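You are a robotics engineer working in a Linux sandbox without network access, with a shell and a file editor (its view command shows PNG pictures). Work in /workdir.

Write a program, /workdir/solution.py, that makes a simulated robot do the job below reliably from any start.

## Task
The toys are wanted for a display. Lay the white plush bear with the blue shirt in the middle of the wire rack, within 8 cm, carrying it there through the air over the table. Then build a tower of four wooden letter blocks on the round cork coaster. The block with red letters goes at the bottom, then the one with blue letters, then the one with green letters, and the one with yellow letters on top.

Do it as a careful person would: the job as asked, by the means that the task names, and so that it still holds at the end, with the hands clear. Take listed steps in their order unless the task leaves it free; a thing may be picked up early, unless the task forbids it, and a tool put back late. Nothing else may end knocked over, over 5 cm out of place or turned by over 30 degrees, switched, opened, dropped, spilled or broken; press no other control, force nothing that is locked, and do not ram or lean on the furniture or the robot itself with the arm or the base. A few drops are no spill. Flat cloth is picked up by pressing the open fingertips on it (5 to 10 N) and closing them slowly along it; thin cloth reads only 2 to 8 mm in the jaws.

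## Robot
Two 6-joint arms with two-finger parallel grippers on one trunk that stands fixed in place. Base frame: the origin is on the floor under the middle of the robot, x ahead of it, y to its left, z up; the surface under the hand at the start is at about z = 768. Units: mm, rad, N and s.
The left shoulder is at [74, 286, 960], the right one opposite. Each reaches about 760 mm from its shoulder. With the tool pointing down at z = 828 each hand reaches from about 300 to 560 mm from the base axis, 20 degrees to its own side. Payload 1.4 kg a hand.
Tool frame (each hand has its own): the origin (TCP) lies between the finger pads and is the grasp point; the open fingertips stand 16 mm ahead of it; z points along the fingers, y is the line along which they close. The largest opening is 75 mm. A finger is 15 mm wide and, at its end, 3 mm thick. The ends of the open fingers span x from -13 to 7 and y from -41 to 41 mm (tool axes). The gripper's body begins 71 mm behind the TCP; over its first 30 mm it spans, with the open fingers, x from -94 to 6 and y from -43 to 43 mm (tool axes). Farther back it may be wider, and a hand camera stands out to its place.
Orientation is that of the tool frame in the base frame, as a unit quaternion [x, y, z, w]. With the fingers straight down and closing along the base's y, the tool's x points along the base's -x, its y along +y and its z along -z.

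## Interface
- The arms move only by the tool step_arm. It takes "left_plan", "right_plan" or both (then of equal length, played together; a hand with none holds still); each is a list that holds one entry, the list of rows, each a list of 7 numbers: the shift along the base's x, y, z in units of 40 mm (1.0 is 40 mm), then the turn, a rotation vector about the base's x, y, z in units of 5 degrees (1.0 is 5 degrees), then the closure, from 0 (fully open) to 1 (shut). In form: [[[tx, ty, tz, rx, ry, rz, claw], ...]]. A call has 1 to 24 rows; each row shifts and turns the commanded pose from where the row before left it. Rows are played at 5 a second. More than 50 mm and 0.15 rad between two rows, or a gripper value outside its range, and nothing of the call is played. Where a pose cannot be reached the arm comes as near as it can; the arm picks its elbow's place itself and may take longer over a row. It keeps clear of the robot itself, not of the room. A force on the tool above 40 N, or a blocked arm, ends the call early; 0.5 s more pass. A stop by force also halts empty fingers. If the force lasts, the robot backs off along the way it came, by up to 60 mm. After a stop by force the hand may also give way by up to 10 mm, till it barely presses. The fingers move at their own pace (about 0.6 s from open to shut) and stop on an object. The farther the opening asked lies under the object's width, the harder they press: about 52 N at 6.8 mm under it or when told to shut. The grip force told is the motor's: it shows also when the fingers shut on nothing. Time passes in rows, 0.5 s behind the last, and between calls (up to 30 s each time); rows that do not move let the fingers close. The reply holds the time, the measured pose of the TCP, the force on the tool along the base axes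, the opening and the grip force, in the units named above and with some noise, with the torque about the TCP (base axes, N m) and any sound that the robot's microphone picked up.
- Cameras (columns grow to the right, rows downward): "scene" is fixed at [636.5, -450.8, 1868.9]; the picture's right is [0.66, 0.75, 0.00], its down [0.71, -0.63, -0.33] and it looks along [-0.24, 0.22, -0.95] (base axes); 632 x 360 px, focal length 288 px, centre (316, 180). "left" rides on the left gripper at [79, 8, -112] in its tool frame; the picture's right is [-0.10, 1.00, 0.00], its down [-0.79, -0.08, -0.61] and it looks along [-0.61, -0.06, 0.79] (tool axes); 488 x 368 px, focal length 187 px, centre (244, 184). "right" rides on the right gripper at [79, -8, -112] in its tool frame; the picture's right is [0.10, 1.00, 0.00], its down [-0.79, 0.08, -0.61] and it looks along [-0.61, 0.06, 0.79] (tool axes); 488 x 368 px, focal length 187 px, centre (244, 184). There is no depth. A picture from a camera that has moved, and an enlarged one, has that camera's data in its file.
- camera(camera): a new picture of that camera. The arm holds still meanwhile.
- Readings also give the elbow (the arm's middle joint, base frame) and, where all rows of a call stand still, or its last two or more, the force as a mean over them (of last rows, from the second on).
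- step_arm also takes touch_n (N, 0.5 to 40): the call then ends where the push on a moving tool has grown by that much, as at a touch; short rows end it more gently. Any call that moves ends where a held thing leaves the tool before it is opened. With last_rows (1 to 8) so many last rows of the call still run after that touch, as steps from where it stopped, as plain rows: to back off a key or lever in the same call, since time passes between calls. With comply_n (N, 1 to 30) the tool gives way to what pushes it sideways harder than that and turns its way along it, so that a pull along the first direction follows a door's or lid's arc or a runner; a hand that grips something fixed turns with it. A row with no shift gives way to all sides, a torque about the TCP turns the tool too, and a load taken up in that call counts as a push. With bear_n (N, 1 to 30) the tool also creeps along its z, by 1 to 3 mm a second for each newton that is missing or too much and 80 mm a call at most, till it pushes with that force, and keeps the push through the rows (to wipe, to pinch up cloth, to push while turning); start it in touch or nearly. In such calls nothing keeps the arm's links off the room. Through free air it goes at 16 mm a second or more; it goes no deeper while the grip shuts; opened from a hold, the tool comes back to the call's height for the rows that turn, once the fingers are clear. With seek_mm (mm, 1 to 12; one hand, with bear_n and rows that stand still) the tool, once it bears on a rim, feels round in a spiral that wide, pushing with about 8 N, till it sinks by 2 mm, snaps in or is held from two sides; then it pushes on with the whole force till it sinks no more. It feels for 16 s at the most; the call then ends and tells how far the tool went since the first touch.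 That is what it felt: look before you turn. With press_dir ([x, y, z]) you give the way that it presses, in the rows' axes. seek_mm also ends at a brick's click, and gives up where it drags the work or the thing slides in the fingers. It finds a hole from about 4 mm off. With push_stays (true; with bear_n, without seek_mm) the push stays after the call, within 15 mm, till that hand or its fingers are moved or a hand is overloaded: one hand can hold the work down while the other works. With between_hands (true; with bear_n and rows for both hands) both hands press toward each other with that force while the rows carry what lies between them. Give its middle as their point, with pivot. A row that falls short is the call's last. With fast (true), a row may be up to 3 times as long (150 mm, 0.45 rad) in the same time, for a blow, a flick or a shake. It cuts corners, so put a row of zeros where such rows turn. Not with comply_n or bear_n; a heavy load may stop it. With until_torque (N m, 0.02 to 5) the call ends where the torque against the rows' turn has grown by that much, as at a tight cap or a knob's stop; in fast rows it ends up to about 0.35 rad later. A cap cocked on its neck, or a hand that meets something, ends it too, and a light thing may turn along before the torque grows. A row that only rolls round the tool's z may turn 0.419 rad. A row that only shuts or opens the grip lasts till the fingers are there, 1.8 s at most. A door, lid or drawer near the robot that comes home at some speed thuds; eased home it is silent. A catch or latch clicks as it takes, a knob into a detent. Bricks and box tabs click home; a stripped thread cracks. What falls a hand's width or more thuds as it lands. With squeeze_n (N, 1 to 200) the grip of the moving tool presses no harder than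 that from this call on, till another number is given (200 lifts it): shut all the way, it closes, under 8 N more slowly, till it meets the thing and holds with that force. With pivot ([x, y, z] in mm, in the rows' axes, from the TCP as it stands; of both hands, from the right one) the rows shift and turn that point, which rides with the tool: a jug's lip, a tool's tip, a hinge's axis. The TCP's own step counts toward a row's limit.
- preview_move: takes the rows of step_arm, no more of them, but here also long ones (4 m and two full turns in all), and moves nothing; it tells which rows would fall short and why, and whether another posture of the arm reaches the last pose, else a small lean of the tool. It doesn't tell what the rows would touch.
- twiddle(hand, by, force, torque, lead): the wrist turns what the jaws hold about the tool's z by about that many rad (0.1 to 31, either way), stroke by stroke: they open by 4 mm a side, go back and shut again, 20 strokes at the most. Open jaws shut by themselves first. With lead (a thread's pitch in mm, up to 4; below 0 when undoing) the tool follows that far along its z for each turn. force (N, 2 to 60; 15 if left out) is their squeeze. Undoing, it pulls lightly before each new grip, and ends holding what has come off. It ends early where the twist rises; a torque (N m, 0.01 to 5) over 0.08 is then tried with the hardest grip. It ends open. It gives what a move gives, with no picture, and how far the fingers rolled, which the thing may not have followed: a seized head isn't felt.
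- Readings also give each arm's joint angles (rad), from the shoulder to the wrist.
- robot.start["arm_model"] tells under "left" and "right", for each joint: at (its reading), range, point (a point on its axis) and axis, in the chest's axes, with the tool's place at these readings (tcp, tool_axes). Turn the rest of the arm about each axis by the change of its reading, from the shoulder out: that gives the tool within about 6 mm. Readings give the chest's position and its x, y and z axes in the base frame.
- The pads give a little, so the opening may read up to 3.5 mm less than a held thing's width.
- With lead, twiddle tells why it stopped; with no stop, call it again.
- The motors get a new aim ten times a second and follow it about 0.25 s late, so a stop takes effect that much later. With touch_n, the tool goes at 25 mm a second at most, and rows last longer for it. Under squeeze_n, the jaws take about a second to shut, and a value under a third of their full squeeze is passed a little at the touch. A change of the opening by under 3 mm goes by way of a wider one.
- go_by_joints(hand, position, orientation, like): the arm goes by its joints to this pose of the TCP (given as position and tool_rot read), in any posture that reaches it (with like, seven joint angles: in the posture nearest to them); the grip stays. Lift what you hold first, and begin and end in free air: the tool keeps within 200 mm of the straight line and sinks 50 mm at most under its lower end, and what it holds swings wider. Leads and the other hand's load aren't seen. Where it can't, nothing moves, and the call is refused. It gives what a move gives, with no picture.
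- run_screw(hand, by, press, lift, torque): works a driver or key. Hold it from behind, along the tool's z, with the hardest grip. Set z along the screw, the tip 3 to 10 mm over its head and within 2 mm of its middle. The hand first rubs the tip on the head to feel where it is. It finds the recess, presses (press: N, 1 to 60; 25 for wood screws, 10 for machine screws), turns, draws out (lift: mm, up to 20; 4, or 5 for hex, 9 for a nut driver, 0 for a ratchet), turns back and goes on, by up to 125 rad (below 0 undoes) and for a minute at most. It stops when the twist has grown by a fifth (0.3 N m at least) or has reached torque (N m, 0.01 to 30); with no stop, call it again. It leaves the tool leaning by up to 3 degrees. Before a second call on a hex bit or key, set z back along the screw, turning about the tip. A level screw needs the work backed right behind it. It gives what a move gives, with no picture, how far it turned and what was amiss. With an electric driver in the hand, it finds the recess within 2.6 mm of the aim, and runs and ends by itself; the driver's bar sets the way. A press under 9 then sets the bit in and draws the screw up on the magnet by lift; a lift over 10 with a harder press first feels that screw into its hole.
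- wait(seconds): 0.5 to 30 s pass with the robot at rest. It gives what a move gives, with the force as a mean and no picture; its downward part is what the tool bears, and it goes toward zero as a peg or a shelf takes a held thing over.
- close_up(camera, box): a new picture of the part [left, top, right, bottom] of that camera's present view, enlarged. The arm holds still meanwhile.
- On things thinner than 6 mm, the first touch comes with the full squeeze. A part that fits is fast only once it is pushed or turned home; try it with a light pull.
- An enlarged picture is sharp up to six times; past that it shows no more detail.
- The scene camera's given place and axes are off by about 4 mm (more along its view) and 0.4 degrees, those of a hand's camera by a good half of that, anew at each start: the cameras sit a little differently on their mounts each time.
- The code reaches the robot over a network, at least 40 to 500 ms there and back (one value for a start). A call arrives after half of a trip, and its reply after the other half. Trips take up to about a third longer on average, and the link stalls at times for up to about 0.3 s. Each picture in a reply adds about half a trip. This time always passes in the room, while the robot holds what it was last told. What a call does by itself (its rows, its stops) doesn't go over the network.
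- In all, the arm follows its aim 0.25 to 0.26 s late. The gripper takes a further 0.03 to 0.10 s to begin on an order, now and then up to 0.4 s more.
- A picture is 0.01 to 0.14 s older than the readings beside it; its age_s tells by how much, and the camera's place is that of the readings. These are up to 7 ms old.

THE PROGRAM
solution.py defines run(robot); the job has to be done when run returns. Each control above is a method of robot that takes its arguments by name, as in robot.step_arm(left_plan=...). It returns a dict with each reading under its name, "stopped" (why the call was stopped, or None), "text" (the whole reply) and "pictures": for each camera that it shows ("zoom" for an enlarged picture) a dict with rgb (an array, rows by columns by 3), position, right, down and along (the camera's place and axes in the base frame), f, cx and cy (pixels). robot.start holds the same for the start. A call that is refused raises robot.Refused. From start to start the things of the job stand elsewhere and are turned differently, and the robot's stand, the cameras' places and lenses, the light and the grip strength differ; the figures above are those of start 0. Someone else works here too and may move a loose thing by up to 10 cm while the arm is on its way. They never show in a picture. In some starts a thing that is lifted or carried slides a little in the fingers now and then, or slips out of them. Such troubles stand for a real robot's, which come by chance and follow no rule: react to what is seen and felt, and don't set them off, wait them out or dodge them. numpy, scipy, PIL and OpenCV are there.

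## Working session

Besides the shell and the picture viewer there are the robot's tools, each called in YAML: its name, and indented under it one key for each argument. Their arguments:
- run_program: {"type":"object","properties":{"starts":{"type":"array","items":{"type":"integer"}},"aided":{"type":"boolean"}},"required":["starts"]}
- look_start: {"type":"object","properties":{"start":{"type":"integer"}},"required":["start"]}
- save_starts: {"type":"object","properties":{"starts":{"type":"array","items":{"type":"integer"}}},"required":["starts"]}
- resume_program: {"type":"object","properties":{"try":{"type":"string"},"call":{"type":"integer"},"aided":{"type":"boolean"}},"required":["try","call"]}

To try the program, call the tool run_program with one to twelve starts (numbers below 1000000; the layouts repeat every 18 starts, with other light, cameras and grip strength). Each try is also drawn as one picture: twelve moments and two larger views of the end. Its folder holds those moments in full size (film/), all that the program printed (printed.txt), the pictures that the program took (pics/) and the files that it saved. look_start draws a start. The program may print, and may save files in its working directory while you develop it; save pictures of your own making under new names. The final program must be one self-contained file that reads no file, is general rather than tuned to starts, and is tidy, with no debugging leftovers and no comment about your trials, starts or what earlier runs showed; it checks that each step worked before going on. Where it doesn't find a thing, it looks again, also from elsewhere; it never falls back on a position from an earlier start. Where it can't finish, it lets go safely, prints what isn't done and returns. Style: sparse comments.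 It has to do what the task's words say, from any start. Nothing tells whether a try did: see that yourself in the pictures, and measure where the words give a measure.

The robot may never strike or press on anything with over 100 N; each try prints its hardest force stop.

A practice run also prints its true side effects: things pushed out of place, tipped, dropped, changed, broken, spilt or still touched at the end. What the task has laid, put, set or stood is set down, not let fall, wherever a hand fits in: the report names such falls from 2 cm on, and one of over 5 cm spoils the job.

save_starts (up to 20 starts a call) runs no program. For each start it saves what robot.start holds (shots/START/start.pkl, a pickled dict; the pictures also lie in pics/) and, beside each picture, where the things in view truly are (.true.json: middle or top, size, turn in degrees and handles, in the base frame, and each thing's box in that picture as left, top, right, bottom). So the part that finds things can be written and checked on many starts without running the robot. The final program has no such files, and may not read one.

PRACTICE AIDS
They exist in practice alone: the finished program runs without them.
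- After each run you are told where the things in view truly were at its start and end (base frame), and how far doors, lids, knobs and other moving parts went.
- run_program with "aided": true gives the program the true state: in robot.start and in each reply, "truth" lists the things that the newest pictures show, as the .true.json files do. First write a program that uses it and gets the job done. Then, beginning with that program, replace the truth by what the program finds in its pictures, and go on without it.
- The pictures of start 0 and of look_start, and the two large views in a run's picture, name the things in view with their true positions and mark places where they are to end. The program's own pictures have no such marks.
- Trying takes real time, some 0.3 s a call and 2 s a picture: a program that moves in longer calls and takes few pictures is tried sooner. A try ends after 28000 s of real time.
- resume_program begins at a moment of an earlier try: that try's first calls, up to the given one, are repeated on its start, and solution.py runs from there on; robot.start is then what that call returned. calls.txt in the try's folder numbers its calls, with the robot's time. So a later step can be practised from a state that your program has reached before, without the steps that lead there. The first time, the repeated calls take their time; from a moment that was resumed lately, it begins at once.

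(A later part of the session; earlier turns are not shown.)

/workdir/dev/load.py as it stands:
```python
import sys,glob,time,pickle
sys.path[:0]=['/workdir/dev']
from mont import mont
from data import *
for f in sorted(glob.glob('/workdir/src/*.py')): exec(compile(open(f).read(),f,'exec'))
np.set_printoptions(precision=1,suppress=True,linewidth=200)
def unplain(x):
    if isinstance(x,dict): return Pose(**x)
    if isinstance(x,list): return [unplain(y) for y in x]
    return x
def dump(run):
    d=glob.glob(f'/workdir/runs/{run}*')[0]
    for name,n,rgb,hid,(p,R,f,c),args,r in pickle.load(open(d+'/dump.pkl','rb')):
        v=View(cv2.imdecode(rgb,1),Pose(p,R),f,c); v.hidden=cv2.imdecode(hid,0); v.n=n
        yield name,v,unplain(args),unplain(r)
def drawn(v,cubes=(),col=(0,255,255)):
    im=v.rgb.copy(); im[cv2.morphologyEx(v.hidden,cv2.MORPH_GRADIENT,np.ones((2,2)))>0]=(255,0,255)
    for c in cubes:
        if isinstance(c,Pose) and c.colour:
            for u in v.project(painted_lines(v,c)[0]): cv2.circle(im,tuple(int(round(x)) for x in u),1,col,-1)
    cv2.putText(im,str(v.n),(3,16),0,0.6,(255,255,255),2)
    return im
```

```bash
cd /workdir; cat src/c_robot.py
```

```text
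# ---------------------------------------------------------------- room for the hand

def box_points(x, y, z, step):
    return grid(*(np.linspace(a, b, int((b - a) / step) + 2) for a, b in (x, y, z)))


def hand_parts(width):
    """Points on the two fingers, the gripper's body, the wrist and the camera, in the tool frame."""
    finger = np.array([(x, width / 2 + outer * np.interp(z, (-65, 16), (35, 3)), z)
                       for z in np.linspace(-65, 16, 11)
                       for x in np.linspace(np.interp(z, (-65, -55, -35, 16), (-100, -80, -55, -13)), 7, 5)
                       for outer in (0, 1)])
    return [finger, finger * [1, -1, 1], box_points((-100, 7), (-62, 62), (-100, -65), 20),
            box_points((-85, 0), (-40, 40), (-240, -100), 30), box_points((0, 105), (-24, 24), (-138, -104), 18)]


@dataclass
class Post:
    """An obstacle: a rounded rectangle that reaches from the table up to p."""
    p: np.ndarray
    yaw: float
    half: tuple
    radius: float = 0.0

    def beside(self, P):
        q = np.abs((P - self.p) @ rotz(self.yaw))[:, :2] - self.half
        return np.linalg.norm(np.maximum(q, 0), axis=1) + np.minimum(q.max(1), 0) - self.radius


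def block_posts(block):
    return [Post(block.p + HALF * UP, block.yaw, (HALF, HALF))]


def coaster_posts(coaster):
    return [Post(coaster.p, 0, (0, 0), COASTER_R)]


def bear_posts(bear):
    return [Post(bear.points([-36, 0, 42]), bear.yaw, (0, 10), 40),
            Post(bear.points([45, 0, 28]), bear.yaw, (25, 35), 25)]


def rack_posts(rack):
    u, v = RACK_HALF
    return [Post(at_height(rack.points([x, y, 0]), TABLE + RACK_TOP), rack.yaw, half, 6)
            for x, y, half in ((u, 0, (0, 100)), (-u, 0, (0, 100)), (0, v, (120, 0)), (0, -v, (120, 0)))]


def body_posts(shoulder):
    return [Post(PLATE[2] * UP, 0, PLATE[:2]), Post(at_height(shoulder, 1012), 0, (0, 0), 70)]


def clearance(P, posts):
    return min((np.maximum(post.beside(P), P[:, 2] - post.p[2]).min() for post in posts), default=np.inf)


def lift_needed(P, posts, margin):
    ground = np.full(len(P), TABLE)
    for post in posts:
        near = post.beside(P) < margin
        ground[near] = np.maximum(ground[near], post.p[2])
    return (ground + margin - P[:, 2]).max()


# ---------------------------------------------------------------- cameras and arms

class Camera:
    def __init__(self, robot, name):
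        self.robot, self.name = robot, name
        self.whole = View.of(robot.start["pictures"][name])

    def crop(self, corner, zoom):
        size = self.whole.size / zoom
        corner = np.clip(corner, 0, self.whole.size - size)
        box = np.r_[corner, np.minimum(corner + size, self.whole.size)].tolist()
        return View.of(self.robot.close_up(camera=self.name, box=box)["pictures"]["zoom"])

    def look(self, p, radius):
        zoom = np.clip(self.whole.size[1] / (2 * radius * self.whole.scale(p)), 1, 6)
        return self.crop(self.whole.project(p) - self.whole.size / zoom / 2, zoom)

    def scan(self, area, detail=1.1):
        """One view of the area with so many pixels a mm, pieced together from close-ups."""
        whole = self.whole
        P = box_points(area[::2], area[1::2], (TABLE, TABLE + 60), 20)
        P = P[whole.shows(P)]
        if not len(P):
            return None
        uv = whole.project(P)
        zoom = np.clip(detail / whole.scale(P.mean(0)), 1, 6)
        low, high, tile = uv.min(0), uv.max(0) + 1, whole.size / zoom
        centre, size = (whole.centre - low) * zoom, ((high - low) * zoom).astype(int) + 1
        sheet = np.full((size[1], size[0], 4), 90, np.uint8)
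        counts = np.ceil((high - low) / (tile - 1)).astype(int)
        for corner in grid(*map(np.linspace, low, np.maximum(high - tile, low), counts)):
            if ((uv >= corner) & (uv <= corner + tile)).all(1).sum() > min(12, len(P) // 20):
                part = self.crop(corner, zoom)
                k = whole.f * zoom / part.f
                cv2.warpAffine(np.dstack([part.rgb, part.hidden]), np.c_[k * np.eye(2), centre - k * part.centre],
                               tuple(size.tolist()), sheet, cv2.INTER_NEAREST, cv2.BORDER_TRANSPARENT)
        view = View(sheet[..., :3], self.whole.eye, whole.f * zoom, centre)
        view.hidden = np.ascontiguousarray(sheet[..., 3])
        return view


class HandCamera(Camera):
    def __init__(self, arm):
        super().__init__(arm.robot, arm.side)
        self.arm, self.mount = arm, arm.reading.local(self.whole.eye)

    def follow(self):
        self.whole.eye = self.arm.pose.place(self.mount)

    def crop(self, corner, zoom):
        view = super().crop(corner, zoom)
        self.arm.reading = view.eye.place(self.mount.inverse())
        self.follow()
        view.eye = self.whole.eye
        return self.masked(view)

    def masked(self, view, hand=True):
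        """The view without what the robot itself hides."""
        plate = box_points((0, PLATE[0] + 2), (-PLATE[1], PLATE[1]), (PLATE[2],) * 2, 20) + self.arm.shift
        parts = [self.arm.pose.points(part) for part in hand_parts(self.arm.width)[:3] if hand]
        return view.hiding([plate] + parts)

    def sight_line(self, tool, p):
        return np.linspace(tool.points(self.mount.p), p, 20)


class Chain:
    """An arm's kinematics."""

    def __init__(self, start, side):
        model, chest = start["arm_model"][side], Pose(np.array(start["chest position"]), np.array(start["chest axes"]).T)
        joints = [i for i, axis in enumerate(model["axis"]) if norm(axis) > 0.5]
        self.home, limits, points, axes = (np.array(model[k])[joints] for k in ("at", "range", "point", "axis"))
        self.low, self.high = limits[:, 0] + 0.1, limits[:, 1] - 0.1
        self.points, self.axes = chest.points(points), axes @ chest.R.T / np.linalg.norm(axes, axis=1)[:, None]
        self.tool = chest.place(Pose(np.array(model["tcp"]), Rotation.from_matrix(np.transpose(model["tool_axes"])).as_matrix()))

    def azimuth(self, p):
        return heading(p - self.points[0])

    def forward(self, q):
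        R, t, points, axes = np.eye(3), np.zeros(3), [], []
        for point, axis, angle in zip(self.points, self.axes, q - self.home):
            points.append(R @ point + t)
            axes.append(R @ axis)
            turn = rotv(axes[-1] * angle)
            R, t = turn @ R, turn @ (t - points[-1]) + points[-1]
        return Pose(t, R).place(self.tool), np.array(points), np.array(axes)

    def inverse(self, pose):
        """The joint angles for a pose, or None where it is out of reach."""
        swing = self.azimuth(pose.p) - self.azimuth(self.tool.p)
        q = self.home.copy()
        q[0] += swing * self.axes[0, 2]
        q[-1] = wrap(q[-1] + (pose.yaw - self.tool.yaw - swing) * np.sign(self.axes[-1, 2]))
        for _ in range(25):
            q = np.clip(q, self.low, self.high)
            tool, points, axes = self.forward(q)
            error = np.r_[pose.p - tool.p, 200 * logr(pose.R @ tool.R.T)]
            if norm(error) < 0.3:
                return q
            J = np.r_[np.cross(axes, tool.p - points).T, 200 * axes.T]
            step = np.linalg.solve(J.T @ J + 200 * np.eye(6), J.T @ error)
            q = q + step * min(1, 0.5 / np.abs(step).max())
        return None


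@dataclass
class Load:
    """What a hand carries: its size about the grip, where the tool took it up, a block's pose in the tool."""
    radius: float
    depth: float
    home: Pose
    block: Pose = None


class Arm:
    """An arm whose readings are put right, by shift and twist, from what its camera sees."""

    def __init__(self, robot, side):
        self.robot, self.side, self.sign = robot, side, 1 if side == "left" else -1
        self.chain = Chain(robot.start, side)
        self.body = body_posts(self.chain.points[0])
        self.shift, self.twist = np.zeros(3), np.eye(3)
        self.read(robot.start)
        self.aim, self.claw, self.load = self.reading, 0.0, None
        self.camera = HandCamera(self)

    def read(self, reply):
        self.reading = Pose(np.array(reply[f"{self.side}_position"]),
                            Rotation.from_quat(reply[f"{self.side}_tool_rot"]).as_matrix())
        self.width = reply[f"{self.side}_grip_width"]

    def as_true(self, pose):
        return Pose(pose.p + self.shift, pose.R @ self.twist)

    def as_read(self, pose):
        return Pose(pose.p - self.shift, pose.R @ self.twist.T)

    @property
    def pose(self):
        return self.as_true(self.reading)

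    def true_up(self, seen, known):
        pose = known.place(seen.local(self.pose))
        self.shift, self.twist = pose.p - self.reading.p, self.reading.R.T @ pose.R
        self.camera.follow()

    def reaches(self, pose):
        return self.chain.inverse(self.as_read(pose)) is not None

    def stretch(self, pose):
        """How near to straight the elbow is at this pose, from 0 to 1; infinite out of reach."""
        q = self.chain.inverse(self.as_read(pose))
        if q is None:
            return np.inf
        shoulder, elbow, wrist = self.chain.forward(q)[1][1:4]
        return norm(wrist - shoulder) / (norm(elbow - shoulder) + norm(wrist - elbow))

    def room(self, pose, hand, posts):
        return min(clearance(pose.points(hand), posts), clearance(self.as_read(pose).points(hand), self.body))

    def within_reach(self, pose):
        """The pose, leaning away from the shoulder as far as it takes to reach it."""
        axis = rotz(self.chain.azimuth(pose.p))[:, 1]
        for lean in np.arange(0, 0.8, 0.06):
            leaning = Pose(pose.p, rotv(-lean * axis) @ pose.R)
            if self.reaches(leaning):
                return leaning
        raise Setback(f"a place is out of the {self.side} arm's reach")

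    def play(self, poses, step, touch=None):
        """Aim at these poses in turn. Tells whether a touch ended the move."""
        aims, rows = [self.aim], []
        for pose in map(self.as_read, poses):
            last = aims[-1]
            shift, turn = pose.p - last.p, logr(pose.R @ last.R.T)
            n = int(max(norm(shift) / step, norm(turn) / 0.13)) + 1
            aims += [Pose(last.p + t * shift, rotv(t * turn) @ last.R) for t in np.arange(1, n + 1) / n]
            rows += [np.r_[shift / n / 40, np.degrees(turn) / n / 5, self.claw].tolist()] * n
        options = {"touch_n": touch} if touch else {}
        for i in range(0, len(rows), 24):
            reply = self.robot.step_arm(**{f"{self.side}_plan": [rows[i:i + 24]]}, **options)
            self.read(reply)
            self.camera.follow()
            self.aim, stopped = aims[i:i + 25][-1], reply["stopped"]
            if not stopped and "out of reach" in reply["text"]:
                stopped = f"the {self.side} arm fell short"
            touched = bool(touch and stopped and "as was asked" in stopped)
            if touched:
                nearest = min(aims, key=lambda aim: norm(aim.p - self.reading.p))
                self.aim = replace(nearest, p=at_height(nearest.p, self.reading.p[2]))
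            elif stopped:
                self.aim = self.reading
            if self.load and self.width < 2:
                self.load = None
                raise Setback("the load slipped out")
            if touched:
                return True
            if stopped:
                raise Setback(stopped)
        return False

    def grip(self, width):
        self.claw = 1 - width / OPEN
        if width:
            self.load = None
        self.play([self.as_true(self.aim)] * (2 if width else 4), 1)

    def approach(self, pose, step=10, touch=None):
        """Move by what is missing to the pose, so that the joints' lag drops out."""
        now, aim = self.pose, self.as_true(self.aim)
        return self.play([Pose(aim.p + pose.p - now.p, pose.R @ now.R.T @ aim.R)], step, touch)

    def outline(self, pose):
        P = pose.points(np.vstack(hand_parts(self.width)))
        if self.load:
            r = self.load.radius
            base = box_points((-r, r), (-r, r), (-self.load.depth, 0), 16)
            P = np.r_[P, pose.p + base[np.hypot(base[:, 0], base[:, 1]) <= r + 8]]
        return P

    def travel(self, goal, posts, margin=30, lowest=TABLE):
        """Go to the goal, or as far above it as the obstacles ask, rising over what is in the way."""
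        start, goal = self.as_true(self.aim), self.within_reach(goal)
        ends = [self.chain.inverse(self.as_read(pose)) for pose in (start, goal)]
        n = int(max(start.apart(goal) / 25, start.angle(goal) / 0.1)) + 2
        if ends[0] is None:
            ends[0] = self.chain.inverse(self.as_read(self.within_reach(start)))
        path = [self.as_true(self.chain.forward(q)[0]) for q in np.linspace(*ends, n)]
        lifts = [max(lift_needed(self.outline(pose), posts + self.body, margin), 0) for pose in path]
        z = np.array([max(pose.p[2] + lift, lowest) for pose, lift in zip(path, lifts)])
        ridge = np.minimum(np.maximum.accumulate(z), np.maximum.accumulate(z[::-1])[::-1])
        path = [pose.raised(h - pose.p[2]) for pose, h in zip(path, maximum_filter(ridge, 3))]
        rise = [start.raised(h) for h in np.arange(25, path[0].p[2] - start.p[2], 25)]
        path = rise + path[:1] + path + [path[-1], path[-1].raised(z[-1] - path[-1].p[2])]
        self.play([self.within_reach(pose) for pose in path], 45)

    def park(self, posts):
        spot = self.chain.points[0] + [10, 220 * self.sign, 0]
        goal = Pose(at_height(spot, TABLE + 232), hand_rot(self.chain.azimuth(spot), 0.09))
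        if norm(self.pose.p - goal.p) > 60:
            self.travel(goal, posts, lowest=TABLE + 170)
```

```bash
cd /workdir; sed -n 1,270p src/d_job.py
```

```text
# ---------------------------------------------------------------- the job

@dataclass
class Stance:
    """A way to have the tool at a thing."""
    cost: float
    thing: Pose
    hold: Pose
    width: float

    @property
    def tool(self):
        return self.thing.place(self.hold)


# Poses of the tool in a thing's frame, each with its cost. Leaning back, the camera cannot see a tower.
BLOCK_HOLDS = [(15 * abs(lean - 0.25), Pose(6 * UP, hand_rot(0, lean))) for lean in (0, 0.12, 0.25, 0.37, 0.5, 0.62)]
BACK_HOLDS = [(-30 * lean, Pose(6 * UP, hand_rot(0, lean))) for lean in (-0.2, -0.4)]
BEAR_HOLDS = [(20 * abs(lean) + 3 * yaw, Pose(np.array([-5.0, 0, 0]), hand_rot(yaw, lean)))
              for lean in (-0.2, 0.1, 0.25, 0.4, 0.55) for yaw in (0, np.pi)]


def turns_of(block, count=4):
    """A block's poses all round, at a cost where they are not square with it."""
    return [(16 * abs(np.sin(2 * a)), block.turned(a)) for a in np.arange(count) * 2 * np.pi / count]


def best_stance(arm, choices, hold, size, posts):
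    """The roomiest and easiest way to have the tool, at this hold, on one of a thing's poses."""
    hands = {width: np.vstack(hand_parts(width)) for width in (OPEN, 62, 52)}
    best, least = None, np.inf
    for cost, thing in choices:
        tool = thing.place(hold)
        cost += 2 * wrap(tool.yaw + np.pi - arm.chain.azimuth(tool.p)) ** 2
        for height, screens in ((-SIDE, arm.body), (10, posts)):
            cost += max(10 - clearance(arm.camera.sight_line(tool, thing.p + height * UP), screens), 0)
        if cost >= least:
            continue
        room, width = max((min(arm.room(tool, hand, posts), (width - size) / 2 + 2, 22), width)
                          for width, hand in hands.items())
        cost += 22 - room + 6 * max(7 - room, 0)
        if room > 0 and cost < least:
            cost += 1200 * max(max(arm.stretch(tool.raised(h)) for h in (0, 50)) - 0.8, 0) ** 2
            if cost < least:
                best, least = Stance(cost, thing, hold, width), cost
    return best


class Job:
    def __init__(self, robot):
        self.scene = Camera(robot, "scene")
        self.arms = [Arm(robot, side) for side in ("left", "right")]
        self.bear = self.rack = self.coaster = None
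        self.loose, self.tower, self.blanks = [], [], []
        self.bear_laid = False
        self.setbacks, self.chance = 0, np.random.default_rng(0)

    def posts(self, without=None, above=TABLE):
        kinds = [(self.bear, bear_posts), (self.rack, rack_posts), (self.coaster, coaster_posts)]
        kinds += [(block, block_posts) for block in self.loose + self.tower]
        return [post for thing, shape in kinds if thing and thing is not without
                for post in shape(thing) if post.p[2] > above + 2]

    def park(self):
        for arm in self.arms:
            arm.park(self.posts())

    def in_rack(self, thing, margin=0):
        return bool(self.rack) and (np.abs(self.rack.local(thing).p[:2]) - margin < RACK_HALF).all()

    def missing_colours(self):
        return [colour for colour in ORDER if all(b.colour != colour for b in self.loose + self.tower)]

    def left_to_do(self):
        steps = [] if self.bear_laid else ["lay the bear in the rack"]
        return steps + [f"stack the {colour} block" for colour in ORDER[len(self.tower):]]

    # ------------------------------------------------------------ finding things

    def views(self, area):
        """Views of the table from the fixed camera and then, while more are asked for, from the hands."""
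        for part in (area, IN_REACH):
            yield self.scene, self.scene.scan(part), part
        for arm in self.arms:
            for azimuth in np.radians([45, -5, -50]) * arm.sign:
                spot = at_height(arm.chain.points[0], TABLE + 230) + rotz(azimuth) @ [390, 0, 0]
                arm.travel(Pose(spot, hand_rot(azimuth, 0.6)), self.posts(), lowest=TABLE + 200)
                self.true_up_nearby(arm)
                yield arm.camera, arm.camera.scan(around(spot, 280)), around(spot, 280)
            arm.park(self.posts())

    def survey(self):
        """Find what the next step needs, with the arms out of the picture."""
        self.park()
        with_bear = not self.bear_laid or len(self.tower) in (0, len(ORDER))
        known, self.loose = self.loose, []
        bear = rack = coaster = None
        placed = []
        for camera, view, area in self.views(RIGHT_AND_FRONT if with_bear else FRONT):
            if view is None:
                continue
            if with_bear:
                self.rack = (rack := rack or find_rack(view, area)) or self.rack
                self.bear = (bear := bear or self.locate_bear(view, area)) or self.bear
            if not self.tower:
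                self.coaster = (coaster := coaster or self.locate_coaster(camera, view, area)) or self.coaster
            placed += self.locate_blocks(camera, view, area, known)
            lost = [name for name, thing in (("bear", bear), ("rack", rack)) if with_bear and not thing]
            lost += [] if coaster or self.tower else ["coaster"]
            lost += [f"{colour} block" for colour in ORDER[len(self.tower):][:1]
                     if all(block.colour not in (colour, None) for block in self.loose)]
            if not lost:
                break
        self.park()
        if self.tower and not self.top_stands(placed):
            raise Setback(f"the {self.tower.pop().colour} block is no longer in its place on the tower")
        if lost:
            raise Setback("not found: " + ", ".join(lost))
        if with_bear and self.bear.apart(self.rack) > (68 if self.tower else 50):
            self.bear_laid = False

    def top_stands(self, placed):
        """Whether the tower's top block is in its place, given where the tower's blocks were seen."""
        top = self.tower[-1]
        seen = [block for block in placed if block.colour == top.colour]
        if seen:
            nearest = min(seen, key=top.apart)
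            if nearest.apart(top) > 9:
                return False
            if nearest.score > 0.7:
                top.p, top.R = at_height(nearest.p, top.p[2]), squared(nearest.R, top.R)
            return True
        return any(block.p[2] > top.p[2] + HALF for block in self.loose) or self.inspect(top, [top.colour])

    def locate_bear(self, view, area):
        bear = find_bear(view, area)
        if bear and self.in_rack(bear):
            bear.p = view.onto(bear.p, bear.p[2] + RACK_FLOOR)
        return bear

    def locate_coaster(self, camera, view, area):
        coaster = find_coaster(view, area)
        if coaster:
            near = camera.look(coaster.p, 70)
            fit = fit_coaster(near, coaster)
            coaster.p = near.onto(fit.p, coaster.p[2]) if fit else coaster.p
        return coaster

    def locate_blocks(self, camera, view, area, known):
        """Add the loose blocks in the view, and tell where it shows blocks of the tower."""
        def lies_at(top, block, within=9):
            return norm((view.onto(top, block.p[2] + HALF) - block.p)[:2]) < within

        placed = []
        for square in find_squares(view, area):
            if any(lies_at(square.p, block, 28) for block in self.loose):
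                continue
            former = next((b for b in self.tower[-1:] + known if lies_at(square.p, b)), None)
            level = former.p[2] if former else self.resting_level(view, square.p)
            block = Pose(view.onto(square.p, level + HALF) - HALF * UP, square.R, square.score)
            near = camera.look(block.p, 45)
            fit = identify(near, block, ORDER)
            if fit:
                top = fit.points(HALF * UP)
                if former in self.tower and fit.colour in self.missing_colours():
                    level += SIDE
                block = Pose(near.onto(top, level + HALF) - HALF * UP, rotz(fit.yaw), fit.score, fit.colour)
            elif former:
                block.colour = former.colour
            if block.colour in ORDER[:len(self.tower)]:
                placed += [block] if former or block.score > 0.85 else []
            elif block.colour in self.missing_colours() or not block.colour and self.may_be_block(view, square, block):
                self.loose.append(block)
        unnamed = [block for block in self.loose if not block.colour][len(self.missing_colours()):]
        self.loose = [block for block in self.loose if block not in unnamed]
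        return placed

    def may_be_block(self, view, square, block):
        on_bear = self.bear and clearance(block.p[None], bear_posts(self.bear)) < -8
        return (square.score > 0.22 and not on_bear and not self.in_rack(block, 25)
                and clearance(block.p[None], self.arms[0].body) > 0 and in_sight(view, square.p, self.tower)
                and all(block.apart(blank) > 12 for blank in self.blanks))

    def resting_level(self, view, top):
        """The height of a block's middle, on the highest thing that would bear it along this line of sight."""
        bases = [(block.raised(HALF), HALF) for block in self.tower[-1:]] + [(self.coaster, COASTER_R)]
        for base, radius in bases:
            if base and norm((view.onto(top, base.p[2] + SIDE) - base.p)[:2]) < radius:
                return base.p[2] + HALF
        return TABLE + HALF

    def others(self, block):
        return [other for other in self.loose + self.tower if other is not block and other.apart(block) < 130]

    def strays(self):
        return [block for block in self.loose if block.apart(self.coaster) < COASTER_R + 8]

    def sight(self, arm, block, reach, leeway=0.35, colours=None):
        """Find a block in the hand's picture, and put the arm's readings right by it."""
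        view = arm.camera.look(block.p, reach + 35)
        for colour in colours or [block.colour]:
            seen = seek_standing(view, replace(block, colour=colour), reach, self.others(block), leeway)
            if seen:
                block.colour = colour
                self.true_up(arm, seen, block)
                return True
        return False

    def true_up(self, arm, seen, block):
        seen.R = squared(seen.R, block.R)
        if seen.angle(block) > 0.14:
            block.R = seen.R
        pose = block.place(seen.local(arm.pose))
        if abs(pose.p[2] - arm.reading.p[2]) > 24:
            block.p = seen.p
            raise Setback(f"the {block.colour} block lies at another height than it seemed")
        if pose.apart(arm.reading) > 35 + 5 * self.setbacks:
            block.p = seen.p
            raise Setback(f"the {block.colour} block has moved")
        arm.true_up(seen, block)

    def true_up_nearby(self, arm):
        whole = arm.camera.masked(arm.camera.whole)
        shown = [block for block in self.loose + self.tower[-1:]
                 if block.colour and whole.shows(block.points(box_points(*[(-22, 22)] * 3, 50)), 10).all()]
        shown.sort(key=arm.pose.apart)
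        return any(self.sight(arm, block, 40 + block.apart(arm.pose) / 10) for block in shown[:2])

    def inspect(self, block, colours):
        """Have the nearer hand see whether a block of one of these colours is there."""
        arm = min(self.arms, key=lambda a: norm(a.chain.points[0] - block.p))
        found = False
        for aside in (0, 0.6):
            yaw = arm.chain.azimuth(block.p) + aside
            arm.travel(Pose(block.p + 70 * UP - rotz(yaw) @ [30, 0, 0], hand_rot(yaw, 0.35)), self.posts())
            if found := self.sight(arm, block, 50, colours=colours):
                break
        arm.park(self.posts())
        return found

    def block_of(self, colour):
        for block in [b for b in self.loose if not b.colour]:
            if colour in self.missing_colours() and not self.inspect(block, self.missing_colours()):
                self.loose.remove(block)
                self.blanks.append(block)
        for block in self.loose:
            if block.colour == colour:
                return block
        raise Setback(f"the {colour} block was not where it seemed to be")

    # ------------------------------------------------------------ planning

    def plan(self, thing, poses, goals, holds, size):
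        """The arm and stance that best serve both to take the thing up and to set it down."""
        plans = []
        for arm in self.arms:
            for extra, hold in holds:
                pick = best_stance(arm, poses, hold, size, self.posts(thing, thing.p[2] - HALF))
                place = pick and best_stance(arm, goals, hold, size, self.posts(thing, goals[0][1].p[2] - HALF))
                if place:
                    whim = 6 * min(self.setbacks, 3) * self.chance.random()
                    plans.append((pick.cost + place.cost + extra + whim, arm, pick))
        return min(plans, key=lambda plan: plan[0], default=(0, None, None))[1:]

    def free_spot(self, block):
        """A place on the table, within both arms' reach, with room round it."""
        spots = box_points((340, 440), (-120, 120), (TABLE + HALF,) * 2, 20)
        room = np.min([post.beside(spots) for post in self.posts(block)], 0)
        merit = np.minimum(room, 70) - np.abs(spots[:, 1]) / 10
        return Pose(spots[merit.argmax()], rotz(np.pi / 4))
```

```bash
cd /workdir; sed -n 270,520p src/d_job.py; cat dev/build.sh dev/debug.py dev/stress.py dev/t12.py dev/sum.py
```

```text
        return Pose(spots[merit.argmax()], rotz(np.pi / 4))

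    # ------------------------------------------------------------ the bear

    def bear_goals(self, arm_azimuth):
        out = rotz(arm_azimuth)[:, 0]
        middle = self.rack.p + (NECK_Z + 3) * UP
        return [(abs(offset) / 3, Pose(middle + offset * out, rotz(arm_azimuth + turn)))
                for offset in (0, -20, 20) for turn in np.arange(-np.pi, np.pi, np.pi / 8)]

    def lay_bear(self):
        self.bear_laid = False
        nearer = min(self.arms, key=lambda a: norm(a.chain.points[0] - self.rack.p))
        azimuth = nearer.chain.azimuth(self.rack.p)
        arm, stance = self.plan(self.bear, [(0, self.bear)], self.bear_goals(azimuth), BEAR_HOLDS, 52)
        if not arm:
            raise Setback("no way to take the bear to the rack")
        self.take_bear(arm, stance.hold)
        place = best_stance(arm, self.bear_goals(azimuth), stance.hold, 52, self.posts(self.bear, TABLE + 50))
        if not place:
            raise Setback("no room for the hand in the rack")
        arm.travel(place.tool.raised(150), self.posts(self.bear), 20)
        self.check_rack()
        arm.play([arm.within_reach(place.tool.raised(h)) for h in (125, 100, 75, 60)], 20)
        self.check_rack()
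        self.lower(arm, place.tool)
        self.bear, self.bear_laid = place.thing, True

    def take_bear(self, arm, hold):
        arm.grip(OPEN)
        arm.travel(self.bear.place(hold).raised(130), self.posts())
        self.true_up_nearby(arm)
        for height, leeway in ((75, 45), (45, 20), (0, 20)):
            view = arm.camera.look(self.bear.p, 200)
            seen = find_bear(view, around(self.bear.p, 130), self.bear.p[2] - NECK_Z)
            if not seen or seen.apart(self.bear) > leeway or seen.angle(self.bear) > 0.45:
                raise Setback("the bear has moved")
            if height > 45:
                arm.true_up(replace(seen, R=self.bear.R), self.bear)
            arm.approach(arm.within_reach(self.bear.place(hold).raised(height)))
        if not shows_head(arm.camera.look(self.bear.p, 200), self.bear):
            raise Setback("the bear is not between the fingers")
        arm.grip(0)
        if arm.width < 3:
            raise Setback("the fingers missed the bear")
        arm.load = Load(95, 60, arm.pose)
        arm.approach(arm.pose.raised(45))
        carried = arm.pose.place(hold.inverse())
        if not shows_head(arm.camera.look(carried.p, 200), carried):
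            raise Setback("the bear hangs badly")

    def check_rack(self):
        area = around(self.rack.p, 260)
        view = self.scene.scan(area, 0.7)
        if view and self.setbacks < 3 and rack_moved(view, area, self.rack):
            raise Setback("the rack has moved")

    def lower(self, arm, tool):
        """Lower the load by touch, let go and draw the fingers out slowly."""
        if not arm.approach(tool.raised(14), 5, touch=12):
            arm.approach(tool.raised(-2), 2, touch=9)
        arm.grip(OPEN)
        arm.approach(arm.within_reach(arm.pose.raised(60)), 5)

    # ------------------------------------------------------------ the blocks

    def stack(self):
        """Put the next block on the tower, or first move a block that is in the way."""
        colour = ORDER[len(self.tower)]
        block = self.block_of(colour)
        stray = max(self.strays(), key=lambda b: (round(b.p[2]), b is not block), default=block)
        if stray is not block:
            return self.set_aside(stray)
        if self.tower:
            base, goal = self.tower[-1], self.tower[-1].raised(SIDE)
        else:
            farther = max(self.arms, key=lambda a: norm(a.chain.points[0] - self.coaster.p))
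            base, goal = self.coaster, Pose(self.coaster.p + HALF * UP, rotz(farther.chain.azimuth(self.coaster.p)))
        arm, stance = self.plan(block, turns_of(block), turns_of(goal, 16), BLOCK_HOLDS, SIDE)
        if not arm:
            return self.set_aside(block)
        self.take_block(arm, block, stance)
        self.set_on(arm, block, base, goal)

    def set_aside(self, block):
        if not block.colour and not self.inspect(block, self.missing_colours()):
            self.blanks.append(block)
            return
        goals = turns_of(self.free_spot(block), 8)
        arm, stance = self.plan(block, turns_of(block), goals, BLOCK_HOLDS + BACK_HOLDS, SIDE)
        if not arm:
            raise Setback(f"no way to take the {block.colour} block")
        self.take_block(arm, block, stance)
        place = best_stance(arm, goals, self.held(arm).local(arm.pose), SIDE, self.posts())
        if not place:
            raise Setback(f"no way to set the {block.colour} block down")
        arm.travel(place.tool.raised(30), self.posts(), 20)
        self.lower(arm, place.tool)

    def take_block(self, arm, block, stance):
        block.R = stance.thing.R
        arm.grip(stance.width)
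        arm.travel(stance.tool.raised(80), self.posts())
        if not self.sight(arm, block, 50):
            colour, block.colour = block.colour, None
            raise Setback(f"the {colour} block is not where it was")
        for _ in range(8):
            tool = block.place(stance.hold)
            miss = arm.pose.p - tool.p
            lined_up = norm(miss[:2]) < 3 and arm.pose.angle(tool) < 0.04
            if miss[2] < 4 and norm(miss[:2]) < 6:
                break
            arm.approach(arm.within_reach(tool.raised(0 if lined_up and miss[2] < 60 or miss[2] < 20 else 42)))
            in_view = in_sight(arm.camera.masked(arm.camera.whole, hand=False), block.p, self.others(block))
            if not self.sight(arm, block, 20, 0.1) and in_view:
                raise Setback(f"the {block.colour} block has moved")
        else:
            raise Setback(f"could not line up with the {block.colour} block")
        arm.grip(0)
        if not SIDE - 6 < arm.width < SIDE + 4:
            raise Setback(f"the fingers missed the {block.colour} block")
        arm.load = Load(24, 26, arm.pose, arm.pose.local(block))
        arm.load.block.p[1] = 0
        self.loose.remove(block)

    def held(self, arm, view=None):
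        """The block in the fingers, as it sits now."""
        view = arm.camera.masked(view or arm.camera.look(arm.pose.points(arm.load.block.p), 50), hand=False)
        guess = arm.pose.place(arm.load.block)
        block = fit_cube(view, guess)
        if not block or block.score < 0.8:
            shifts = grid(np.arange(-16, 17, 1.6), np.arange(-3, 4) * 1.7, np.arange(-16, 25, 1.6)) @ arm.pose.R.T
            turns = np.outer(np.arange(-0.8, 0.81, 0.1), arm.pose.R[:, 1])
            block = best_of([block, seek_cube(view, guess, shifts, turns)])
        if not block:
            raise Setback(f"the {guess.colour} block is not seen in the fingers")
        block.R = squared(block.R, rotz(arm.pose.yaw + np.pi))
        arm.load.block = arm.pose.local(block)
        return block

    def sight_base(self, arm, view, base, block, reach):
        """Put the arm's readings right by what the held block is to stand on."""
        if base is self.coaster:
            seen = seek_coaster(view, base, reach, [block])
        elif reach > 8:
            seen = seek_standing(view, base, reach, [block])
        else:
            seen = fit_cube(view, base, [block], (10, 0.01))
            if not seen or seen.score < 0.8:
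                seen = best_of([seen, seek_standing(view, base, 14, [block], 0.08)])
        if not seen:
            raise Setback("what the block is to stand on is not where it was")
        arm.true_up(seen, base)

    def set_on(self, arm, block, base, goal):
        """Carry the held block over its base, line it up by eye, set it down and check it."""
        posts = self.posts(above=goal.p[2] - HALF)
        place = best_stance(arm, turns_of(goal, 16), arm.load.block.inverse(), SIDE, posts)
        if not place:
            raise Setback("no room for the hand at the tower")
        goal, reach, pushes = place.thing, 22, 0
        arm.travel(place.tool.raised(32), self.posts(), 20)
        for step in range(16):
            view = arm.camera.look(goal.p, 75 if base is self.coaster else 40 + reach)
            self.sight_base(arm, view, base, self.held(arm, view), reach)
            block, reach = arm.pose.place(arm.load.block), 8
            gap, off = block.p[2] - goal.p[2], block.apart(goal)
            lined_up = off < (1.5 + step / 4 if gap > 8 else 4.5) and block.angle(goal) < 0.04
            if lined_up and (gap < 0.7 or pushes == 3):
                break
            aim = 13 if not lined_up or gap > 22 else 4 if gap > 8 else -1
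            pushes = pushes + 1 if aim < 0 else 0
            tool = goal.raised(aim).place(arm.load.block.inverse())
            if not arm.reaches(tool):
                raise Setback("the block has turned too far in the fingers")
            arm.approach(tool if gap > 3 or lined_up else arm.pose.raised(12), 6 if aim > 4 else 2.5)
        else:
            raise Setback("could not line the block up")
        arm.grip(place.width)
        block = Pose(at_height(block.p, goal.p[2]), rotz(block.yaw), colour=block.colour)
        self.tower.append(block)
        arm.approach(arm.pose.raised(45))
        seen = seek_standing(arm.camera.look(block.p, 50), block, 12)
        if not seen or norm(seen.p - block.p) > 8:
            self.loose.append(self.tower.pop())
            raise Setback(f"the {block.colour} block did not stay where it was set")

    # ------------------------------------------------------------ the whole

    def let_go(self, arm):
        """Put a load back where it came from, or else down where it is, and open the fingers."""
        try:
            if arm.load:
                home = arm.load.home
                arm.travel(home.raised(30), self.posts(self.bear if not arm.load.block else None), 20)
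                self.lower(arm, home)
        except Setback:
            if arm.load:
                arm.approach(arm.pose.raised(TABLE + HALF - arm.pose.p[2]), 4, touch=6)
        if arm.claw == 1:
            arm.grip(OPEN)

    def step(self):
        """Do the next thing. Tells whether there was any left."""
        for arm in self.arms:
            self.let_go(arm)
        self.survey()
        if not self.bear_laid:
            self.lay_bear()
        elif len(self.tower) < len(ORDER):
            self.stack()
        else:
            return False
        return True


def run(robot):
    job = Job(robot)
    for _ in range(24):
        to_do = len(job.left_to_do())
        try:
            if not job.step():
                print("Done: the bear lies in the rack and the tower stands on the coaster.")
                return
        except (Setback, robot.Refused) as trouble:
            print(f"Looking again: {trouble}.")
        job.setbacks = 0 if len(job.left_to_do()) < to_do else job.setbacks + 1
        if job.setbacks > 6:
            break
    for arm in job.arms:
        with suppress(Setback, robot.Refused):
            job.let_go(arm)
        with suppress(Setback, robot.Refused):
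            arm.park(job.posts())
    print("Not done: " + (", ".join(job.left_to_do()) or "the last check") + ".")
#!/bin/sh
cd /workdir; cat src/*.py > solution.py; [ "$1" = final ] || cat dev/debug.py >> solution.py; python3 -c "exec(compile(open('solution.py').read(),'s','exec'))"


# ======== development tracing
import pickle, time, functools, traceback
np.set_printoptions(precision=1, suppress=True, linewidth=170)
Pose.__repr__ = lambda s: "<%s %s yaw%.0f tilt%.1f s%.2f>" % (s.colour or "", s.p, np.degrees(s.yaw), np.degrees(np.arccos(min(1, abs(s.R[2, 2])))), s.score)
Arm.__repr__ = lambda s: s.side
View.__repr__ = lambda s: "view%d" % getattr(s, "n", -1)
Stance.__repr__ = lambda s: "Stance(%.1f %s w%.0f)" % (s.cost, s.tool, s.width)
_print = print; _F = []
def print(*a):
    if not _F: _F.append(open("trace.txt", "w", buffering=1))
    _print(*a, file=_F[0])
    if a and str(a[0]).startswith(("Looking", "Done", "Not done", "real")): _print(*a)
_N = [0]; _T = [0.0]; _DUMP = []
def _short(a):
    return "[%d]" % len(a) if isinstance(a, (list, np.ndarray)) and len(a) > 4 else repr(a)
def _trace(owner, name, dump=False, quiet=False):
    f = getattr(owner, name) if owner else globals()[name]
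    @functools.wraps(f)
    def g(*a, **k):
        args = copy.deepcopy([x for x in a if not isinstance(x, View)]) if dump else None
        if owner is Job and not quiet: print(">>", name, *[_short(x) for x in a[1:]])
        r = f(*a, **k)
        if owner is not Job or r is not None: print("   %s%s" % ("<< " if owner is Job else "", name), *[_short(x) for x in a[(1 if owner else 0):][:3]], "->", r)
        if dump:
            v = a[0]; _DUMP.append((name, getattr(v, "n", -1), cv2.imencode(".png", v.rgb)[1], cv2.imencode(".png", v.hidden)[1], (v.eye.p, v.eye.R, v.f, v.centre), _plain(args), _plain(r)))
        return r
    setattr(owner, name, g) if owner else globals().__setitem__(name, g)
def _plain(x):
    if isinstance(x, Pose): return dict(p=x.p, R=x.R, score=x.score, colour=x.colour)
    if isinstance(x, (list, tuple)): return [_plain(y) for y in x]
    return x
_crop = Camera.crop
def _c(s, *a):
    v = _crop(s, *a); _N[0] += 1; v.n = _N[0]; return v
Camera.crop = _c
for n in ("seek_standing", "seek_coaster", "find_rack", "rack_moved", "find_bear", "find_coaster", "shows_head", "identify"): _trace(None, n, True)
for n in ("survey", "lay_bear", "take_bear", "stack", "take_block", "set_on", "set_aside", "inspect", "lower"): _trace(Job, n)
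for n in ("plan",): _trace(Job, n, quiet=True)
_held = Job.held
def _h(s, arm, view=None):
    try:
        r = _held(s, arm, view); print("   held", view, r, "in tool", arm.load.block.p); return r
    finally:
        if view: _DUMP.append(("held", view.n, cv2.imencode(".png", view.rgb)[1], cv2.imencode(".png", view.hidden)[1], (view.eye.p, view.eye.R, view.f, view.centre), _plain([arm.pose.place(arm.load.block), arm.pose]), None))
Job.held = _h
_tu = Arm.true_up
def _t(s, seen, known):
    d = known.p - seen.p; a = np.degrees(logr(known.R @ seen.R.T)); _tu(s, seen, known)
    print("   true_up d", d, a, "s%.2f" % seen.score, "shift", s.shift, "twist", np.degrees(logr(s.twist)), *(("held", s.pose.place(s.load.block)) if s.load and s.load.block else ("tool", s.pose)))
Arm.true_up = _t
class _Spy:
    def __init__(s, r): s.r = r; s.start = r.start; s.Refused = r.Refused; s.calls = 0
    def close_up(s, **k): s.calls += 1; return s.r.close_up(**k)
    def step_arm(s, **k):
        s.calls += 1
        r = s.r.step_arm(**k); side = "left" if "left_plan" in k else "right"
        print("   #%d move t=%.1f %s rows %d at %s w %.1f F %s" % (s.calls, r["t"], side, len(k[side + "_plan"][0]), r[side + "_position"], r[side + "_grip_width"], r[side + "_force"]), r["stopped"] or "",
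              *[l for l in r["text"].split("\n") if any(w in l.lower() for w in ("sound", "heard", "short", "reach", "command"))])
        return r
_run = run
def run(robot):
    t0 = time.time(); c0 = time.process_time()
    try: _run(_Spy(robot))
    finally:
        pickle.dump(_DUMP, open("dump.pkl", "wb")); print("real %.0f s, cpu %.0f s, %d pictures" % (time.time() - t0, time.process_time() - c0, _N[0]))


# ======== stress hooks
_rng = np.random.default_rng(int(abs(time.time() * 1000)) % 10 ** 6)
_S = dict(armed=None, done=set(), blind=None)
def _arm_drop(name, p):
    f = getattr(Job, name)
    def g(s, *a):
        key = a[1].colour if name == "set_on" else "bear"
        if key not in _S["done"] and _rng.random() < p:
            _S["armed"] = [int(_rng.choice([0, 0, 1])) + (0 if name == "set_on" else 1), key]
        _S["done"].add(key)
        try: return f(s, *a)
        finally: _S["armed"] = None
    setattr(Job, name, g)
_arm_drop("set_on", 0.5); _arm_drop("lay_bear", 0.7)
_step = _Spy.step_arm
def _st(s, **k):
    key = "left_plan" if "left_plan" in k else "right_plan"; rows = k[key][0]
    if _S["armed"] and rows[0][6] == 1 and np.abs(np.array(rows)[:, :3]).sum() > 0.02:
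        if _S["armed"][0] == 0:
            i = int(_rng.integers(len(rows))); print("Looking: DROP", _S["armed"][1], "at row", i, "of", len(rows)); _S["armed"] = None
            if i: _step(s, **{key: [rows[:i]]})
            s.r.step_arm(**{key: [[[0] * 6 + [0.2]] * 2]}); s.r.step_arm(**{key: [[[0] * 6 + [1]] * 3]})
            return _step(s, **{key: [rows[i:]]})
        _S["armed"][0] -= 1
    return _step(s, **k)
_Spy.step_arm = _st
exec(open('dev/load.py').read())
import types
for s,w,b,r,T in scenes():
    st=pickle.load(open(f'shots/{s%18}/start.pkl','rb'))
    j=Job(types.SimpleNamespace(start=st)); tr=lambda n:[t for t in T if t['name']==n]
    t=tr('wire rack')[0]; j.rack=Pose(t['p'],rotz(np.radians(t['yaw']))); j.bear=Pose(tr('plush toy')[0]['p'],rotz(0.9)); j.coaster=Pose(tr('coaster')[0]['p'],np.eye(3))
    B={tuple(t['p']):t for t in tr('letter block')}
    j.loose=[Pose(t['p'],rotz(np.radians(t['yaw'])),colour=c) for t,c in zip(B.values(),ORDER)]
    t0=time.time()
    az=j.arms[1].chain.azimuth(j.rack.p); arm,stn=j.plan(j.bear,[(0,j.bear)],j.bear_goals(az),BEAR_HOLDS,52)
    lean=lambda stn: round(np.degrees(np.arccos(-stn.hold.R[2,2])))
    pl=best_stance(arm,j.bear_goals(az),stn.hold,52,j.posts(j.bear,TABLE+50))
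    o=f'{s} bear {arm.side} {lean(stn)} c{stn.cost:.0f}/{pl.cost:.0f} off{pl.thing.apart(j.rack):.0f} {time.time()-t0:.1f}s |'
    j.bear=pl.thing
    far=max(j.arms,key=lambda a:norm(a.chain.points[0]-j.coaster.p)); goal=Pose(j.coaster.p+HALF*UP,rotz(far.chain.azimuth(j.coaster.p)))
    for bl in list(j.loose):
        arm,stn=j.plan(bl,turns_of(bl),turns_of(goal,16),BLOCK_HOLDS,SIDE)
        if arm: pl=best_stance(arm,turns_of(goal,16),stn.hold,SIDE,j.posts(bl,goal.p[2]-HALF)); tw=np.degrees(wrap(pl.thing.yaw-goal.yaw,np.pi/2)); goal=pl.thing
        o+=f' {arm.side[0]} {lean(stn)} c{stn.cost:.0f} w{stn.width:.0f} p{pl.cost:.0f} t{tw:.0f} |' if arm else ' NONE |'
        j.loose.remove(bl); j.tower.append(goal); goal=goal.raised(SIDE)
    print(o,'%.1f'%(time.time()-t0))
import sys,glob,re,numpy as np
f=lambda s:np.array(s.split(),float)
for d in sorted(glob.glob(f'/workdir/runs/{sys.argv[1]}_*')):
    L=open(d+'/trace.txt').read().split('\n'); o=[]; last={}; pend=None; held=[]; sl=[]
    for i,l in enumerate(L):
        m=re.search(r'identify.*-> <(\w+) \[(.*?)\]',l)
        if m:
            p=f(m[2])[:2]
            if pend==m[1] and m[1] in last: o[-1]+=' (%.0f mm)'%np.linalg.norm(p-last[m[1]]); pend=None
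            last[m[1]]=p
        if l.startswith(('Looking','Not done','Traceback','>> inspect','>> set_aside')) or re.search('(?i)sound|heard',l) or ('stopped' in l and 'as was asked' not in l):
            o.append(f'{i+1}:'+l[:200].replace('Looking again: ','')); m=re.search(r'the (\w+) block',l); pend=m and m[1]
        if l.startswith('>> set_on'): held=[]; sl.append(0)
        m=re.search(r'held view.* yaw\S+ tilt(\S+) .*in tool \[(.*?)\]',l)
        if m and sl: held.append(f(m[2])); sl[-1]=round(float(np.ptp(held,axis=0).max()),1)
    print(d.split('/')[-1][4:],'slide',sl,' | '.join(o))
```

```bash
cd /workdir; time python3 dev/t12.py; dev/build.sh; cat dev/stress.py >> solution.py; wc -l solution.py
```

```text
0 bear right 6 c10/11 off0 3.1s | l 14 c6 w75 p0 t0 | r 14 c0 w75 p0 t0 | l 29 c0 w75 p0 t-0 | l 21 c0 w75 p2 t0 | 10.2
1 bear right 23 c9/13 off0 5.5s | l 21 c1 w75 p0 t0 | r 29 c1 w75 p0 t0 | l 29 c0 w75 p0 t-0 | l 36 c12 w75 p0 t0 | 15.2
2 bear right 14 c9/11 off0 3.3s | l 14 c0 w75 p0 t0 | r 14 c1 w75 p0 t0 | l 14 c1 w75 p2 t-0 | l 29 c3 w75 p0 t0 | 10.7
3 bear right 23 c10/9 off0 3.4s | r 7 c0 w75 p0 t0 | r 14 c1 w75 p0 t0 | r 21 c1 w75 p0 t0 | r 29 c2 w75 p0 t0 | 12.4
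4 bear right 14 c10/10 off0 2.7s | l 14 c3 w75 p1 t0 | r 21 c1 w75 p0 t0 | l 21 c0 w75 p0 t-0 | r 29 c1 w75 p0 t0 | 9.1
5 bear right 6 c9/9 off0 5.0s | l 0 c29 w52 p5 t0 | r 14 c2 w75 p0 t0 | l 14 c1 w75 p0 t-0 | l 14 c0 w75 p0 t0 | 9.9
6 bear right 14 c9/12 off0 3.2s | l 14 c5 w75 p0 t0 | r 21 c3 w75 p0 t0 | l 14 c0 w75 p0 t-0 | l 29 c0 w75 p0 t0 | 10.7
7 bear right 14 c9/9 off0 3.5s | l 21 c0 w75 p0 t0 | r 29 c0 w75 p0 t0 | l 29 c1 w75 p0 t-0 | l 36 c0 w75 p0 t0 | 15.1
8 bear right 23 c9/8 off0 3.5s | l 14 c11 w75 p0 t0 | r 29 c12 w52 p3 t0 | l 14 c1 w75 p0 t-0 | l 29 c2 w75 p0 t0 | 12.0
27 bear right 6 c10/11 off0 3.1s | l 14 c0 w75 p0 t0 | r 14 c0 w75 p0 t0 | l 21 c1 w75 p0 t-0 | l 21 c2 w75 p0 t0 | 11.2
28 bear right 23 c10/9 off0 5.3s | r 14 c13 w75 p4 t0 | r 14 c1 w75 p0 t0 | l 21 c1 w75 p0 t-0 | r 21 c1 w75 p0 t0 | 14.8
29 bear right 6 c10/8 off0 2.7s | l 29 c2 w75 p0 t0 | r 14 c0 w75 p0 t0 | l 36 c0 w75 p0 t-0 | l 36 c1 w75 p0 t0 | 19.2
30 bear right 23 c10/11 off0 6.0s | l 36 c0 w75 p0 t0 | r 14 c0 w75 p0 t0 | r 21 c1 w75 p0 t0 | r 14 c8 w62 p0 t0 | 21.7
31 bear right 14 c10/9 off0 4.2s | r 7 c2 w75 p0 t0 | r 14 c0 w75 p0 t0 | r 21 c0 w75 p0 t0 | r 0 c4 w75 p0 t0 | 15.7
32 bear right 6 c9/9 off0 6.6s | l 7 c3 w75 p0 t-0 | r 14 c1 w75 p0 t0 | l 14 c0 w75 p0 t-0 | l 14 c0 w75 p0 t0 | 14.8
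33 bear right 14 c9/11 off0 3.5s | l 14 c1 w75 p0 t0 | r 29 c0 w75 p0 t0 | l 21 c1 w75 p0 t-0 | l 21 c0 w75 p1 t0 | 11.9
34 bear right 14 c9/12 off0 3.9s | l 14 c6 w62 p0 t0 | r 14 c0 w75 p0 t0 | l 21 c0 w75 p0 t-0 | l 29 c0 w75 p0 t0 | 12.3
35 bear right 6 c9/9 off0 7.2s | l 0 c19 w75 p4 t-0 | r 14 c1 w75 p6 t0 | l 14 c4 w75 p1 t0 | l 0 c5 w75 p1 t0 | 13.3
1397 solution.py
real	4m1.659s
user	4m0.974s
sys	0m0.635s
```

run_program:
  starts: [106,107,108,109,110,111]

```text
start 106: the simulator could not run this start; take another

start 107: the simulator could not run this start; take another

start 108: the simulator could not run this start; take another

start 109: the simulator could not run this start; take another

start 110: the simulator could not run this start; take another

start 111: the simulator could not run this start; take another
```

```bash
cd /workdir; df -h . /tmp; free -m; ls runs | tail -12; du -sh runs; ps aux --sort=-%cpu | head -5
```

```text
Filesystem      Size  Used Avail Use% Mounted on
/dev/vda        252G  5.0G   77G   7% /
/dev/vda        252G  5.0G   77G   7% /
               total        used        free      shared  buff/cache   available
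Mem:            3987         342        3502          13         374        3644
Swap:              0           0           0
015_start100
015_start101
015_start102
015_start103
015_start104
015_start105
016_start106
016_start107
016_start108
016_start109
016_start110
016_start111
3.5G	runs
USER       PID %CPU %MEM    VSZ   RSS TTY      STAT START   TIME COMMAND
root      4604  0.4  0.0      0     0 ?        I    21:00   0:03 [kdamond.0]
root         1  0.3  0.2  62536 11692 ?        S<Ll 17:11   0:52 /process_api --firecracker-init --addr 0.0.0.0:2024 --max-ws-buffer-size 32768 --block-local-connections --log-vsock-port 5002 --control-vsock-port 5001 --listen-vsock-port 2024 --tcp-readiness-only --auth-required
root      4653  0.0  0.0      0     0 ?        I    21:11   0:00 [kworker/1:1-virtio_vsock]
```

run_program:
  starts: [112]

```text
start 112: the program ran to its end; ended at 690 s after 423 calls; force stops 0; side effects: block blue tipped; block blue was dropped, not set down; picture: runs/017_start112/film.png
truly, at the start (base frame, mm): plush toy middle [337.0, -253.0, 797.0]; wire rack top [399.0, -571.0, 778.0], turned 52.0 degrees; letter block middle [299.0, 99.0, 785.0], turned -127.0 degrees; coaster top [309.0, -63.0, 774.0], turned -143.0 degrees; letter block middle [493.0, -183.0, 785.0], turned 144.0 degrees; letter block middle [395.0, 64.0, 785.0], turned 127.0 degrees; letter block middle [486.0, -77.0, 785.0], turned 61.0 degrees; coaster middle [309.0, -63.0, 771.0], turned -143.0 degrees; wire rack middle [399.0, -571.0, 823.0], turned 51.0 degrees
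truly, at the end (base frame, mm): plush toy middle [391.0, -569.0, 805.0]; wire rack top [399.0, -571.0, 778.0], turned 52.0 degrees; letter block middle [310.0, -62.0, 791.0], turned -57.0 degrees; coaster top [309.0, -63.0, 774.0], turned -143.0 degrees; letter block middle [362.0, -158.0, 785.0], turned 58.0 degrees; letter block middle [395.0, 64.0, 785.0], turned 127.0 degrees; letter block middle [486.0, -77.0, 785.0], turned 61.0 degrees; wire rack middle [399.0, -571.0, 823.0], turned 51.0 degrees
truly, parts that move: test key slides from 0 (shut) to 2 (open) mm: -0 at the start, -0 to -0 on the way, -0 at the end; latch of network plug A turns from 0 (shut) to 4 (open) degrees: -0 at the start, -0 to -0 on the way, -0 at the end
Looking: DROP bear at row 8 of 9
Looking again: the load slipped out.
Looking: DROP red at row 12 of 18
Looking again: the red block is not seen in the fingers.
Looking again: the blue block has moved.
Looking: DROP blue at row 0 of 3
Looking again: the load slipped out.
Looking again: the blue block was not where it seemed to be.
Looking again: the blue block was not where it seemed to be.
Looking again: not found: blue block.
Looking again: the blue block was not where it seemed to be.
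Looking again: not found: blue block.
Not done: stack the blue block, stack the green block, stack the yellow block.
real 899 s, cpu 236 s, 293 pictures
```

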